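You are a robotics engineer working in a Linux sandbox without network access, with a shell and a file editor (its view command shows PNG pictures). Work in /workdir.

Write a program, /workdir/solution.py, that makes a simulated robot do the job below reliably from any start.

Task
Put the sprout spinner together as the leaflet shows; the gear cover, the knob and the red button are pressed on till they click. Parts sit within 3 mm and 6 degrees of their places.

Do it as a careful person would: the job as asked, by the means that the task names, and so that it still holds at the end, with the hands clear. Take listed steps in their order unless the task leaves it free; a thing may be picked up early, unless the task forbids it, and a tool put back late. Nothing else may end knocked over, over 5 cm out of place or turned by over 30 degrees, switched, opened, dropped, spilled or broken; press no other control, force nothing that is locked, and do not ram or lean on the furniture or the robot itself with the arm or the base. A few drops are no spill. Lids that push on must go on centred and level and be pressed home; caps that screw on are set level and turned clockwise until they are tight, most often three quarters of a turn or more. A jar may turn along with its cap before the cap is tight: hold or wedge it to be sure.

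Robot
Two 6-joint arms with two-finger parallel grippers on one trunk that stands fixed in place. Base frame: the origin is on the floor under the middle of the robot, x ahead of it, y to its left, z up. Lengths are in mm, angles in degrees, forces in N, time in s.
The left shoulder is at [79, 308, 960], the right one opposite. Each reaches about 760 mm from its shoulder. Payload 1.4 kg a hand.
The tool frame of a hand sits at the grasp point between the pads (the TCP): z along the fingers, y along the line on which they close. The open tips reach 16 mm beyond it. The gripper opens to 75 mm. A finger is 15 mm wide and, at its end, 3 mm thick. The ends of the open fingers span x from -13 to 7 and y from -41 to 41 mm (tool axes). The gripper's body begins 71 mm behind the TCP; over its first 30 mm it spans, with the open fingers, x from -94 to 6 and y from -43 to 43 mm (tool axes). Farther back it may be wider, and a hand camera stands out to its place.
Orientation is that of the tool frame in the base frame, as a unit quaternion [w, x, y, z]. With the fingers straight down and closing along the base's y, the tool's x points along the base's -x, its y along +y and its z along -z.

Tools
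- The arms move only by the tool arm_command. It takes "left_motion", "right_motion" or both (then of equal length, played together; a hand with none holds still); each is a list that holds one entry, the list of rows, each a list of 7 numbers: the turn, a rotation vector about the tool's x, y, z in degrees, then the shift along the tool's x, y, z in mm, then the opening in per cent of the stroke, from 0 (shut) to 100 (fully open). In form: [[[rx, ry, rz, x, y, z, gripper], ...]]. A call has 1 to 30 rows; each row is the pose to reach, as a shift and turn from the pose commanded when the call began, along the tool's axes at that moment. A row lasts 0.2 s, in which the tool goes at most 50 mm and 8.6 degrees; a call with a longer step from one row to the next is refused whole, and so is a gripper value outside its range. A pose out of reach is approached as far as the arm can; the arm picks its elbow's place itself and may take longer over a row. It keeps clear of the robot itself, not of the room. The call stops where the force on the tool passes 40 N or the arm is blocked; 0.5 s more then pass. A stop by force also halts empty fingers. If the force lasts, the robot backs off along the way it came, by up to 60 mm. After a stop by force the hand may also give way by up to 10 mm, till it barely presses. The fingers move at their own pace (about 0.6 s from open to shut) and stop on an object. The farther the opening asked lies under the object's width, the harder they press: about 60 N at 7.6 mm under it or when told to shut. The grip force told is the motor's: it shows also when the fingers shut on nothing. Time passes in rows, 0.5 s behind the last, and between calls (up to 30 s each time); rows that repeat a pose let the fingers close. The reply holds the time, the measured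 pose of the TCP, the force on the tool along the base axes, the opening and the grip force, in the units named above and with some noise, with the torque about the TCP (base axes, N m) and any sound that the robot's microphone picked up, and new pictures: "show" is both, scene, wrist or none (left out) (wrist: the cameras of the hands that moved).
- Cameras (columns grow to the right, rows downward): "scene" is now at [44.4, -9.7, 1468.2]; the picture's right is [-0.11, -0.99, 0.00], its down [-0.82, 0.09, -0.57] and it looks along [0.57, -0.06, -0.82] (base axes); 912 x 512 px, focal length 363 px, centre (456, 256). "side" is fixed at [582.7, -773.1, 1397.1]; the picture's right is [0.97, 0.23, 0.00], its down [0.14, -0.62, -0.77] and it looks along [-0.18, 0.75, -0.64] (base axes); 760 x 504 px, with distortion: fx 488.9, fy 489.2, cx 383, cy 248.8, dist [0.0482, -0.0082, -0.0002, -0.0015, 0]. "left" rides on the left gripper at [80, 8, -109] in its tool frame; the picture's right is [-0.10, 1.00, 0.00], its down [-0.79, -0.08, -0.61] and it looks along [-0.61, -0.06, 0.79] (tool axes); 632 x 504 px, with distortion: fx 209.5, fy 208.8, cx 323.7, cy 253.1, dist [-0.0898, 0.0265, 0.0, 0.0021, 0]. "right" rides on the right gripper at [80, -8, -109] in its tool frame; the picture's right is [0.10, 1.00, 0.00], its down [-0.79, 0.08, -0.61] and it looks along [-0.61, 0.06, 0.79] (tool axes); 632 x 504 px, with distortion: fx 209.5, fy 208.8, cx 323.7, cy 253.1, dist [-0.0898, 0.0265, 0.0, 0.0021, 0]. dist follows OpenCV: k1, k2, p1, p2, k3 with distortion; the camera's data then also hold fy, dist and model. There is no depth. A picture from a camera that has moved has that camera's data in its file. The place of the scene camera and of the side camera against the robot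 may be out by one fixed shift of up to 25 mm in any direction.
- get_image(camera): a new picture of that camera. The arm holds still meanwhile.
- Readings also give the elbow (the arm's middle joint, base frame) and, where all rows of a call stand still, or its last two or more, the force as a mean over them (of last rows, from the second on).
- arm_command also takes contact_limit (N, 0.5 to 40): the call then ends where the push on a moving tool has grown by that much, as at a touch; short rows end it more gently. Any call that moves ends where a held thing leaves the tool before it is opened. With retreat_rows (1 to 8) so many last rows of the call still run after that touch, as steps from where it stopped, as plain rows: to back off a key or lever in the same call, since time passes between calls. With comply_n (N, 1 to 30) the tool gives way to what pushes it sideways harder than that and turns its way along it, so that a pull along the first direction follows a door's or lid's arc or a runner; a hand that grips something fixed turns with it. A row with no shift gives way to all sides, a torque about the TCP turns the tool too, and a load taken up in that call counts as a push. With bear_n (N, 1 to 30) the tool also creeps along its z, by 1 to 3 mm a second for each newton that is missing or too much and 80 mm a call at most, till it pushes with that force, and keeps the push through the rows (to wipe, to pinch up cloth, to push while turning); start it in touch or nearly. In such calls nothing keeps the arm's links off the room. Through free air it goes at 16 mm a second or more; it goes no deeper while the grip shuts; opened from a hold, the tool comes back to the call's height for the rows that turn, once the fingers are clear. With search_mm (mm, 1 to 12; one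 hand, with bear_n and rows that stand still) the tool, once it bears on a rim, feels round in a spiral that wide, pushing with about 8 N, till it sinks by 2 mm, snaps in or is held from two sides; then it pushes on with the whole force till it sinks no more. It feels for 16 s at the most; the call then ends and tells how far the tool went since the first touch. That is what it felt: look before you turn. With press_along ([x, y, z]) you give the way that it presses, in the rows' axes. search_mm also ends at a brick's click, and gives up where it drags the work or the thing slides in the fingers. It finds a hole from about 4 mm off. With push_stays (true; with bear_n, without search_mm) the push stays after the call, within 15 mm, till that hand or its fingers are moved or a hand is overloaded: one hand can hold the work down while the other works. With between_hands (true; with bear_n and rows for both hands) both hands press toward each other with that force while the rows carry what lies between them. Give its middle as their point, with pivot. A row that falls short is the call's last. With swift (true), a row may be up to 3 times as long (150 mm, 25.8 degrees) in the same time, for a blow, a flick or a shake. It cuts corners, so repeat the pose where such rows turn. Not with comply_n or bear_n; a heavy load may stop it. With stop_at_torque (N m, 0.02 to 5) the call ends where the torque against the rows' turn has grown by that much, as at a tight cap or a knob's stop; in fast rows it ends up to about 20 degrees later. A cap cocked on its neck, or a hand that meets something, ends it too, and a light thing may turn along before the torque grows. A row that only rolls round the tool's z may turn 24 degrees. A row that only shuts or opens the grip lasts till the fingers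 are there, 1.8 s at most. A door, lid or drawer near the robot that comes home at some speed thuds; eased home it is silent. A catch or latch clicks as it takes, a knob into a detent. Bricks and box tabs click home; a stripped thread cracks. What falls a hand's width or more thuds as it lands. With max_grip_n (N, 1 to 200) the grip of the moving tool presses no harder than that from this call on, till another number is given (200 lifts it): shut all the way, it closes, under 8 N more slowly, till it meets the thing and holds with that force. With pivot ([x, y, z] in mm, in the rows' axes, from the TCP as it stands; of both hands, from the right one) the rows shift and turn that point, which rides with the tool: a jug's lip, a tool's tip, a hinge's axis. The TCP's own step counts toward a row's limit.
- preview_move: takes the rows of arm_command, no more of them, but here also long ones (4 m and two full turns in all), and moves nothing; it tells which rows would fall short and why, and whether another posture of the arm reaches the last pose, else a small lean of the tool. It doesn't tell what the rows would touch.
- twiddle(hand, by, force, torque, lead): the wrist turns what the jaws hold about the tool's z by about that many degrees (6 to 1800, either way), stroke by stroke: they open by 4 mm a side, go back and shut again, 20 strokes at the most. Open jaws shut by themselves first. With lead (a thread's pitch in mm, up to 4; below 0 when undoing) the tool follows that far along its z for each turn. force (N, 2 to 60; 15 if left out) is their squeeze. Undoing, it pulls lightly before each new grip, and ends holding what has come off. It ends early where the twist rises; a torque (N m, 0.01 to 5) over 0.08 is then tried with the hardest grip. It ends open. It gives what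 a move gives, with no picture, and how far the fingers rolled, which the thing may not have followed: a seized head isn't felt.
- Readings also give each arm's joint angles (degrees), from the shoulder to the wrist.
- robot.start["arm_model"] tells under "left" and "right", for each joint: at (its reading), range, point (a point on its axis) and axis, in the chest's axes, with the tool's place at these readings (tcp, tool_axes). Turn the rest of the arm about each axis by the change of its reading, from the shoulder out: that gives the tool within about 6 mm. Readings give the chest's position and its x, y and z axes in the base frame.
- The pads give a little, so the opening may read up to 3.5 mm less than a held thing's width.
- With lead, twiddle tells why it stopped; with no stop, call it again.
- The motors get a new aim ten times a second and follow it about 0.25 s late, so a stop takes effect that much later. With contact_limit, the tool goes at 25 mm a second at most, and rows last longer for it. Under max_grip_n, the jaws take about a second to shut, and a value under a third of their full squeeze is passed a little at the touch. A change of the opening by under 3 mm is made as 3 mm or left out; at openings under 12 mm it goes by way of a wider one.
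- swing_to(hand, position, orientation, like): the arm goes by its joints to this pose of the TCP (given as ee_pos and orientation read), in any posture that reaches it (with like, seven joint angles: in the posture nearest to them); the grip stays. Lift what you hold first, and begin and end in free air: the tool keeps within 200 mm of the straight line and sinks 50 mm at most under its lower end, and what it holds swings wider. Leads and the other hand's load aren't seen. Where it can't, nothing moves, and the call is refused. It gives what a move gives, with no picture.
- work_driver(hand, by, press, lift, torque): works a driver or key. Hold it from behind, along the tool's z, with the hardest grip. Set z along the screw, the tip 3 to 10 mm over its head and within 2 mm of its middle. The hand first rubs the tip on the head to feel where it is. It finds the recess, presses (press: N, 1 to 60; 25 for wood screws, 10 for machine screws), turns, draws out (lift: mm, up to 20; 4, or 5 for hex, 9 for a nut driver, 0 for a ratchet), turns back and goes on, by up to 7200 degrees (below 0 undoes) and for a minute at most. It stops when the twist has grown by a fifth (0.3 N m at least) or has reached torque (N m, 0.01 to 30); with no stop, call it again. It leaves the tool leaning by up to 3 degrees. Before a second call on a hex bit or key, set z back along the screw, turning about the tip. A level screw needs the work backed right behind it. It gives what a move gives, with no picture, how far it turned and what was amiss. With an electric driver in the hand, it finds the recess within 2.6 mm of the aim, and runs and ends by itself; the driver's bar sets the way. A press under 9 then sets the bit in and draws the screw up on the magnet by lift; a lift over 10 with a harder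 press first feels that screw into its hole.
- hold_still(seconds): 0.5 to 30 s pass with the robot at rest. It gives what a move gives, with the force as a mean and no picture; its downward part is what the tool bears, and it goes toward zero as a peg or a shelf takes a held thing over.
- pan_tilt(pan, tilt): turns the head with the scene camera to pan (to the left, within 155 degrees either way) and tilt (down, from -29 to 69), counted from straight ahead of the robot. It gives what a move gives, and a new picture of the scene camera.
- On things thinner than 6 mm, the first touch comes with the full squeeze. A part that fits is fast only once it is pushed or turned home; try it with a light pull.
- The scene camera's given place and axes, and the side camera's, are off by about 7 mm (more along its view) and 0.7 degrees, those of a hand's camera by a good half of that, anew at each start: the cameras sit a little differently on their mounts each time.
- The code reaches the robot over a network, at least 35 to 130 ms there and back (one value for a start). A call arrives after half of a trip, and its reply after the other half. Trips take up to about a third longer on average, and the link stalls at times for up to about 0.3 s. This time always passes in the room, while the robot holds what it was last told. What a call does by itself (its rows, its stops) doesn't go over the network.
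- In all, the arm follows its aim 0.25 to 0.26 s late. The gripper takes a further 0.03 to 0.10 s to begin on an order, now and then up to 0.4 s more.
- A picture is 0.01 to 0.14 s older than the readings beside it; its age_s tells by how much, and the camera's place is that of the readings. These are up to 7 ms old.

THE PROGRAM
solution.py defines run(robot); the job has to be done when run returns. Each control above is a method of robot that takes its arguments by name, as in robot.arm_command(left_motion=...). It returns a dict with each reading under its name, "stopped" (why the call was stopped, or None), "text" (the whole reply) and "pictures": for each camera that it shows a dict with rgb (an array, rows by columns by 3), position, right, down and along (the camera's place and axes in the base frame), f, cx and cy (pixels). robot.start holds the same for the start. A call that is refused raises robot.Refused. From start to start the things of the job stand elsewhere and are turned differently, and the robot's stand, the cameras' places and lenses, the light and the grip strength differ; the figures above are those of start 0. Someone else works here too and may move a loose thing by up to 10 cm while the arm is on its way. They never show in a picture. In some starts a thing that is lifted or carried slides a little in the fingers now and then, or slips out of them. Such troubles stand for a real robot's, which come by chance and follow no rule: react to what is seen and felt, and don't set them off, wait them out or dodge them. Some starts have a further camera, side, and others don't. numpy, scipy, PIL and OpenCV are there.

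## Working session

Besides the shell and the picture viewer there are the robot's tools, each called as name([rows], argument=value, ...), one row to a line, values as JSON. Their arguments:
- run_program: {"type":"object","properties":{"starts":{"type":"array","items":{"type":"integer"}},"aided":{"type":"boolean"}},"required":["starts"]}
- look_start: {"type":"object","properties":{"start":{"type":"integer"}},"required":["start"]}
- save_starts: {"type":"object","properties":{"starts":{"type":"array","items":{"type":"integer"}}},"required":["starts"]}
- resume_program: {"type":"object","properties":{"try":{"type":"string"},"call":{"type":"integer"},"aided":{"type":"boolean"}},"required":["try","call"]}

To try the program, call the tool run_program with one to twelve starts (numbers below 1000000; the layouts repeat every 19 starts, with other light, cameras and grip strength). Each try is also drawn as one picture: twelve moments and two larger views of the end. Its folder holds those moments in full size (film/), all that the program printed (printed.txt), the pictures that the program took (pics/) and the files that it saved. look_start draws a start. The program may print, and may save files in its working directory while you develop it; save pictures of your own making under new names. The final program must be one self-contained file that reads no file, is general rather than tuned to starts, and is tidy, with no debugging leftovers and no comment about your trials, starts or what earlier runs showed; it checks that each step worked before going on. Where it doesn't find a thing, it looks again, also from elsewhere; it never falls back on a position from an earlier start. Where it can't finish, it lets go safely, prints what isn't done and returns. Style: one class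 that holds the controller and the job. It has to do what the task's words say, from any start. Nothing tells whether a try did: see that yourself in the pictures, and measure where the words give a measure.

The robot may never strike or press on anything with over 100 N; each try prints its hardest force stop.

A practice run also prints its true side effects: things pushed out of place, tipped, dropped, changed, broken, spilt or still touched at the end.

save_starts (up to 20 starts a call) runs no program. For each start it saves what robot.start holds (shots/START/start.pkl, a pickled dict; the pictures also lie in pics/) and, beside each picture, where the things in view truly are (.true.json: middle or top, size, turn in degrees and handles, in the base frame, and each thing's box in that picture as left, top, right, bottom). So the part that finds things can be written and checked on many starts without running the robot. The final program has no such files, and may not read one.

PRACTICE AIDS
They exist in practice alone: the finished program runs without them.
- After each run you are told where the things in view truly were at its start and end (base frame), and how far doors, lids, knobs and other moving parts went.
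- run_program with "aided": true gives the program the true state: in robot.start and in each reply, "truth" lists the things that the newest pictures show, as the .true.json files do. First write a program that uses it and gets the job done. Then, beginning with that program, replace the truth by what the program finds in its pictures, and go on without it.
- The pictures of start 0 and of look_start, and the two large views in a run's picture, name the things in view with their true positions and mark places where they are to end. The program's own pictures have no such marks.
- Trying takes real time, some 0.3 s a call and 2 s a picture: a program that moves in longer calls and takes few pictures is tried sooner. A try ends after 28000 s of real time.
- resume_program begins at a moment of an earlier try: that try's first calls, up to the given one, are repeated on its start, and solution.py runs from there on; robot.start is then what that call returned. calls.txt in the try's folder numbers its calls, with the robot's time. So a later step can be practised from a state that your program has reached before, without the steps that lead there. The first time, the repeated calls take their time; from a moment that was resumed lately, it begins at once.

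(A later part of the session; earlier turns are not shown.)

```bash
cd /workdir && cat dev.py core.py lib0.py t16.py solution.py; cat v/layouts.txt | head -60
```

```text
"dev wrapper: logs replies and belief; not part of the final program"
import os,sys,time,pickle,copy,traceback,json
os.environ['OMP_NUM_THREADS']=os.environ['OPENBLAS_NUM_THREADS']='1'
import core; from core import *
NAMES={'bowl':'spinner bowl','basket':'spinner basket','plate':'drive plate','lid':'spinner lid','small gear':'small gear','large gear':'large gear','gear cover':'gear cover','crank':'spinner crank','knob':'crank knob','button':'brake button','board':'spinner board'}
D6=np.r_[1,1,1,[1/DEG]*3]
def ps(T): return '(%.1f %.1f %.1f y%.1f t%.1f)'%(*T[:3,3],heading(T[:3,0]),angle(T[:3,2],UP))
class Tap:
    def __init__(s,r,log): s.r=r; s.start=r.start; s.n=0; s.f=open('calls.pkl','wb'); s.Refused=r.Refused; s.log=log; s.keep('start',{},r.start)
    def keep(s,k,kw,o):
        o=dict(o); o['pictures']={c:{**p,'rgb':cv2.imencode('.png',p['rgb'],[cv2.IMWRITE_PNG_COMPRESSION,1])[1]} for c,p in (o.get('pictures') or {}).items()}
        pickle.dump((k,kw,o),s.f); s.f.flush()
    def __getattr__(s,k):
        def f(**kw):
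            o=getattr(s.r,k)(**kw); s.n+=1; s.keep(k,kw,o)
            extra=[l for l in o['text'].split('\n') if l and not l.startswith(('t:','left_','right_','chest','head pan'))]
            if extra or o['stopped']: s.log('   !!',o['stopped'],extra)
            return o
        return f
def records(folder):
    f=open(folder+'/calls.pkl','rb')
    while True:
        try: k,kw,o=pickle.load(f)
        except EOFError: return
        for p in o['pictures'].values(): p['rgb']=cv2.imdecode(p['rgb'],1)
        yield k,kw,o
class End(BaseException): pass
class Replay:
    Refused=RuntimeError
    def __init__(s,folder): s.it=records(folder); s.start=next(s.it)[2]; s.n=0
    def __getattr__(s,k):
        def f(**kw):
            r=next(s.it,None); s.n+=1
            if r is None or r[0]!=k: raise End('%d %s'%(s.n,k))
            return r[2]
        return f
class Dev(Assembler):
    snap=True
    def __init__(s,robot,out='log.txt',tap=True):
        s.out=open(out,'w'); s.robot=robot=Tap(robot,s.log) if tap else robot; s.t0=time.process_time(); s.depth=0; s.snaps=open('snaps.pkl','wb') if tap else None
        super().__init__(robot); core.print=s.say
    def log(s,*a): print('%3d'%s.robot.n,*a,file=s.out,flush=True)
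    def say(s,*a): s.log('>>>',*a); print(s.robot.n,*a)
    def state(s):
        return copy.deepcopy(dict(P=s.P.astype(np.float32).astype(float),nodes=s.nodes,known=s.known,placed=s.placed,white=s.white,arms=s.arms))
    def dump(s,tag,**k):
        if s.snaps: pickle.dump(dict(tag=tag,n=s.robot.n,state={**s.state(),'P':s.P},**k),s.snaps); s.snaps.flush()
    def shoot(s,c):
        v=super().shoot(c); v.n=s.robot.n; s.dump('view',camera=c,frame=v.frame); return v
    def track(s,v,name,slip=None):
        before=s.at(name,v.frame); s._fits=[]; f=super().track(v,name,slip)
        if not s.depth:
            s.log('     track',v.side,name,'OK' if f else 'NO',' | '.join('-' if not g else 'q%.2f c%.2f s%.0f d%s'%(g.quality,g.cover,g.surprise,np.round(gap(g.T,before)*D6,1)) for g in s._fits))
        return f
    def match(s,*a):
        f=super().match(*a)
        if hasattr(s,'_fits'): s._fits.append(f and copy.copy(f))
        return f
    def calibrate_mount(s,side):
        f=super().calibrate_mount(side); s.log('mount',side,round(f.quality,2),s.nodes[side+' camera'].value[:3,3])
    def find_board(s,v):
        r=super().find_board(v); s.log('board',v.side,r,ps(s.at('board')),s.joint_errors(v.side)/DEG if v.side in SIDES else ''); return r
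    def spot(s,v,name,tried=()):
        p=super().spot(v,name,tried); s.log('spot',name,None if p is None else apply(s.at('board'),p).round()); return p
    def turn_right(s,views,name):
        super().turn_right(views,name); o=np.argsort(-s.spin_scores)[:4]; s.log('   spin',name,np.array(s.parts[name].keys[-1][1])[o] if s.parts[name].keys else '',s.spin_scores[o].round(3)) if s.parts[name].keys else 0
    def identify(s,views,name,place):
        s.dump('identify',name=name,place=place,views=[(v.n,v.side,v.frame) for v in views]); s.hull_found=[]; s.spin_scores=np.zeros(1)
        s.depth+=1; t=time.process_time(); r=super().identify(views,name,place); s.depth-=1
        s.log('IDENT',name,r,ps(s.at(name)) if r else '','hull',['%.2f t%.0f'%(m,angle(T[:3,2],UP)) for m,T in s.hull_found[:4]],'trials',['%.2f t%.0f'%(q,angle(T[:3,2],UP)) for _,q,T in s.trials],'%.1fs'%(time.process_time()-t)); return r
    def plan(s,name,goals,*a):
        t=time.process_time(); s.dump('plan',name=name); p=super().plan(name,goals,*a)
        if p:
            H=s.at(name)@p.hold['tool']; E=p.goal@p.hold['tool']
            s.log('PLAN',name,p.side,'cost %.1f'%p.cost,'pitch %.0f/%.0f yaw %.0f/%.0f'%(angle(H[:3,2],-UP),angle(E[:3,2],-UP),heading(H[:3,1])-90,heading(E[:3,1])-90),'w',p.hold['width'],'to',ps(p.goal),'%.1fs'%(time.process_time()-t))
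        else: s.log('PLAN',name,None)
        return p
    def settle(s,side,goal,point,tol):
        n=s.robot.n; super().settle(side,goal,point,tol); s.log('   settle',s.robot.n-n,'miss %.2f'%s.miss(side,goal,point),'dz %.1f'%(s.at(side)-goal)[2,3],'lag',s.arms[side].lag/DEG)
    def rel(s,side):
        name=s.arms[side].held
        if name in SEATS and SEATS[name].on in s.known:
            T,J=s.relative(name,SEATS[name].on); return '%s sd %s'%(ps(inv(SEATS[name].T)@T),(np.sqrt(np.diag(J@s.P@J.T))*D6).round(1))
        return ''
    def lower(s,side,depth,pace,**k):
        a=s.rel(side); b=super().lower(side,depth,pace,**k); s.log('   lower %.1f behind %.1f'%(depth,b),'F',s.arms[side].force,a[:a.find(')')+1],'->',s.rel(side)); return b
    def grip(s,side,o,**k):
        super().grip(side,o,**k); s.log('   grip',o,'w',s.arms[side].width,'f',s.reply[side+'_gripper_force'])
    def see_load(s,side,v):
        try: super().see_load(side,v)
        finally: s.log('   load',s.arms[side].held,gap(s.at(s.arms[side].held,side),inv(s.hold['tool']))*D6,'w',s.arms[side].width)
    def take(s,name,plan): s.log('TAKE',name); s.hold=plan.hold; s.dump('take',name=name,plan=plan); super().take(name,plan)
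    def insert(s,side,T): s.log('INSERT',s.arms[side].held); s.dump('insert',side=side,T=T); super().insert(side,T)
    def push(s,side,f):
        r=super().push(side,f); s.log('   push',f,r[1],'click' in r[0],s.rel(side)); return r
    def check_seated(s,side,name):
        r=super().check_seated(side,name); s.log('SEATED',name,r,ps(inv(SEATS[name].T)@s.at(name,SEATS[name].on)),'bowl',ps(s.at('bowl'))); return r
    def fit(s,name): s.log('FIT',name); s.dump('fit',name=name); return super().fit(name)
    def finish(s):
        import resource
        s.log('END',{k:ps(s.at(k)) for k in s.known},'cpu %.0f rss %.0f'%(time.process_time()-s.t0,resource.getrusage(0).ru_maxrss/1e3)); print('placed',len(s.placed),'calls',s.robot.n)
def go(robot,f=None):
    A=Dev(robot)
    try: f(A) if f else A.run()
    except Exception: A.say(traceback.format_exc()[-700:])
    A.finish()
import glob
_src=''.join(open(_f).read() for _f in sorted(glob.glob('/workdir/src/*.py')))
import linecache; linecache.cache['all.py']=(len(_src),None,_src.splitlines(True),'all.py')
exec(compile(_src,'all.py','exec'))
np.set_printoptions(suppress=True,linewidth=200,precision=2)
import pickle, json, numpy as np, cv2
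def load(s): return pickle.load(open(f'/workdir/shots/{s}/start.pkl','rb'))
def truth(s):
    T={}
    import glob
    for f in glob.glob(f'/workdir/shots/{s}/pics/*.true.json'):
        for t in json.load(open(f))['things']: T[t['name']]=t
    return T
def save(n,rgb): cv2.imwrite(n,np.ascontiguousarray(rgb[...,::-1]))
def camK(p):
    return np.array([[p['f'],0,p['cx']],[0,p.get('fy',p['f']),p['cy']],[0,0,1.]]), np.array(p.get('dist',np.zeros(5)),float)
def camR(p): return np.array([p['right'],p['down'],p['along']],float)
def proj(p,X):
    K,D=camK(p); Xc=(np.array(X,float).reshape(-1,3)-p['position'])@camR(p).T
    return cv2.projectPoints(Xc,np.zeros(3),np.zeros(3),K,D)[0].reshape(-1,2)
def ortho(p,c,ex,ey,w,h,s):
    u,v=np.meshgrid((np.arange(w)-w/2)*s,(np.arange(h)-h/2)*s)
    X=np.array(c)+u[...,None]*np.array(ex)+v[...,None]*np.array(ey)
    m=proj(p,X).reshape(h,w,2).astype(np.float32)
    return cv2.remap(p['rgb'],m[...,0],m[...,1],cv2.INTER_CUBIC)
def virt(p,c,half,n=400):
    "undistorted view looking at c, upright"
    z=np.array(c,float)-p['position']; z/=np.linalg.norm(z); x=-np.array(p['right']); x=x-z*(x@z); x/=np.linalg.norm(x); y=np.cross(z,x)
    return ortho(p,c,x,y,n,n,2*half/n)
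def grid(ims,n):
    ims=list(ims)
    while len(ims)%n: ims.append(ims[0]*0)
    return np.vstack([np.hstack(ims[i:i+n]) for i in range(0,len(ims),n)])
def gam(im,g=.7): return (255*(im/255.)**g).astype(np.uint8)
from dev import *; from lib0 import load,truth
A=None
for s in range(19):
    S=load(s); P=A.parts if A else None
    if P: core.make_parts=lambda:P
    A=Assembler(Record(start=S)); T=truth(s); A.add('board',None,shift(520,0,750),doubt(90,50,.01,7)); v=A.shoot('scene'); t=time.time(); ok=A.find_board(v); B=A.at('board')
    out=[s,ok,ps(B),'%.1fs'%(time.time()-t)]
    c=np.array(T['spinner board']['centre'][:2]) if 'spinner board' in T else B[:2,3]; out.append(c)
    for name in sorted(A.parts,key=lambda n:-A.parts[n].spot[0]):
        p=A.spot(v,name)
        if p is None: out.append(name+':None'); continue
        A.add(name,'board',shift(*p),0); A.known.add(name); e=norm(p[:2]-(np.array(T[NAMES[name]]['centre'][:2])-c))
        if e>12: out.append('%s:%.0f'%(name,e))
    print(*out)
import sys; sys.path.insert(0,'/workdir')
import dev
def job(A):
    A.get_ready()
    for name in sorted(A.parts,key=lambda n:-A.at(n)[1,3] if n in A.known else 0):
        try: A.find(name)
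        except dev.Mishap as m: A.say(m)
def run(robot): dev.go(robot,job)
--- 0 ['scene', 'right', 'left', 'side'] [290.1, 415.6, 991.8] [298.4, -258.1, 993.7] [-6.1, 55.2] 362.6 209.5 (504, 632, 3) (512, 912, 3)
    spinner bowl [589.0, -30.0, 799.0] [194.0, 150.0, 87.0] 6.0 [756.0, 843.0]
    spinner basket [644.0, 160.0, 783.0] [124.0, 126.0, 54.0] -90.0 [756.0, 810.0]
    drive plate [564.0, 300.0, 765.0] [126.0, 126.0, 19.0] -90.0 [756.0, 775.0]
    spinner lid [620.0, -340.0, 763.0] [192.0, 150.0, 15.0] 81.0 [756.0, 771.0]
    small gear [445.0, -163.0, 766.0] [24.0, 23.0, 21.0] 157.0 [756.0, 777.0]
    large gear [479.0, -242.0, 771.0] [47.0, 48.0, 30.0] -70.0 [756.0, 786.0]
    spinner crank [451.0, -334.0, 767.0] [66.0, 24.0, 23.0] 52.0 [756.0, 779.0]
    gear cover [451.0, 188.0, 763.0] [80.0, 58.0, 15.0] 103.0 [756.0, 771.0]
    crank knob [471.0, -428.0, 769.0] [23.0, 23.0, 26.0] -27.0 [756.0, 782.0]
    brake button [470.0, 308.0, 763.0] [20.0, 20.0, 15.0] -70.0 [756.0, 771.0]
    door lever [289.0, 622.0, 1021.0] None None None
    door [0.0, 622.0, 999.0] None None None
    spinner board [574.0, -30.0, 755.0] [800.0, 300.0, 31.0] -90.0 [740.0, 771.0]
--- 1 ['scene', 'right', 'left', 'side'] [285.9, 422.5, 990.0] [229.9, -500.4, 991.8] [-7.7, 63.0] 382.4 209.5 (504, 632, 3) (512, 912, 3)
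    spinner bowl [574.0, -30.0, 799.0] [194.0, 150.0, 87.0] -90.0 [756.0, 843.0]
    spinner basket [583.0, 173.0, 783.0] [124.0, 126.0, 54.0] 1.0 [756.0, 810.0]
    drive plate [429.0, 355.0, 765.0] [126.0, 126.0, 19.0] -107.0 [756.0, 775.0]
    spinner lid [579.0, -265.0, 763.0] [192.0, 150.0, 15.0] -90.0 [756.0, 771.0]
    small gear [442.0, -35.0, 766.0] [24.0, 23.0, 21.0] -40.0 [756.0, 777.0]
    large gear [400.0, -333.0, 771.0] [47.0, 48.0, 30.0] -61.0 [756.0, 786.0]
    spinner crank [534.0, -413.0, 767.0] [66.0, 24.0, 23.0] -67.0 [756.0, 779.0]
    gear cover [426.0, 113.0, 763.0] [80.0, 58.0, 15.0] 47.0 [756.0, 771.0]
    crank knob [474.0, -407.0, 769.0] [23.0, 23.0, 26.0] 152.0 [756.0, 782.0]
    brake button [532.0, 266.0, 763.0] [20.0, 20.0, 15.0] 12.0 [756.0, 771.0]
    door lever [239.0, 622.0, 1021.0] None None None
    door [-50.0, 622.0, 999.0] None None None
    checked napkin [570.0, -542.0, 761.0] None None None
--- 2 ['scene', 'right', 'left', 'side'] [266.9, 60.4, 992.9] [300.7, -141.6, 991.9] [1.0, 57.4] 423.5 209.5 (504, 632, 3) (512, 912, 3)
    spinner bowl [524.0, -30.0, 799.0] [194.0, 150.0, 87.0] -90.0 [756.0, 843.0]
    spinner basket [544.0, 160.0, 783.0] [124.0, 126.0, 54.0] -90.0 [756.0, 810.0]
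    drive plate [525.0, 348.0, 765.0] [126.0, 126.0, 19.0] -128.0 [756.0, 775.0]
    spinner lid [529.0, -265.0, 763.0] [192.0, 150.0, 15.0] -90.0 [756.0, 771.0]
    small gear [358.0, 123.0, 766.0] [24.0, 23.0, 21.0] -57.0 [756.0, 777.0]
    large gear [403.0, -244.0, 771.0] [47.0, 48.0, 30.0] -14.0 [756.0, 786.0]
    spinner crank [354.0, -347.0, 767.0] [66.0, 24.0, 23.0] 171.0 [756.0, 779.0]
    gear cover [388.0, -27.0, 763.0] [80.0, 58.0, 15.0] 9.0 [756.0, 771.0]
    crank knob [480.0, -407.0, 769.0] [23.0, 23.0, 26.0] 13.0 [756.0, 782.0]
    brake button [390.0, 300.0, 763.0] [20.0, 20.0, 15.0] -23.0 [756.0, 771.0]
    spinner board [474.0, -30.0, 755.0] [800.0, 300.0, 31.0] -90.0 [740.0, 771.0]
--- 3 ['scene', 'right', 'left', 'side'] [311.6, 121.4, 993.2] [309.8, -128.5, 991.8] [-3.3, 55.7] 320.0 209.5 (504, 632, 3) (512, 912, 3)
    spinner bowl [574.0, 20.0, 799.0] [194.0, 150.0, 87.0] -90.0 [756.0, 843.0]
    spinner basket [594.0, 210.0, 783.0] [124.0, 126.0, 54.0] -90.0 [756.0, 810.0]
    drive plate [531.0, 382.0, 765.0] [126.0, 126.0, 19.0] -70.0 [756.0, 775.0]
    spinner lid [579.0, -215.0, 763.0] [192.0, 150.0, 15.0] -90.0 [756.0, 771.0]
    small gear [441.0, 79.0, 766.0] [24.0, 23.0, 21.0] -60.0 [756.0, 777.0]
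    large gear [421.0, -431.0, 755.0] [47.0, 48.0, 30.0] -74.0 [740.0, 770.0]
    spinner crank [417.0, -294.0, 767.0] [66.0, 24.0, 23.0] 87.0 [756.0, 779.0]
    gear cover [421.0, -34.0, 763.0] [80.0, 58.0, 15.0] -15.0 [756.0, 771.0]
    crank knob [434.0, -194.0, 769.0] [23.0, 23.0, 26.0] 169.0 [756.0, 782.0]
    brake button [401.0, 389.0, 763.0] [20.0, 20.0, 15.0] 8.0 [756.0, 771.0]
    spinner board [524.0, 20.0, 755.0] [800.0, 300.0, 31.0] -90.0 [740.0, 771.0]
--- 4 ['scene', 'right', 'left', 'side'] [282.6, 430.4, 991.3] [333.6, -211.7, 993.2] [2.6, 56.7] 401.3 209.5 (504, 632, 3) (512, 912, 3)
    spinner bowl [598.0, -35.0, 799.0] [194.0, 150.0, 87.0] -24.0 [756.0, 843.0]
    spinner basket [651.0, 200.0, 783.0] [124.0, 126.0, 54.0] -82.0 [756.0, 810.0]
    drive plate [562.0, 367.0, 765.0] [126.0, 126.0, 19.0] 3.0 [756.0, 775.0]
    spinner lid [629.0, -265.0, 763.0] [192.0, 150.0, 15.0] -90.0 [756.0, 771.0]
    small gear [449.0, 38.0, 766.0] [24.0, 23.0, 21.0] 133.0 [756.0, 777.0]
    large gear [454.0, -276.0, 771.0] [47.0, 48.0, 30.0] -62.0 [756.0, 786.0]
    spinner crank [444.0, -429.0, 767.0] [66.0, 24.0, 23.0] 175.0 [756.0, 779.0]
```

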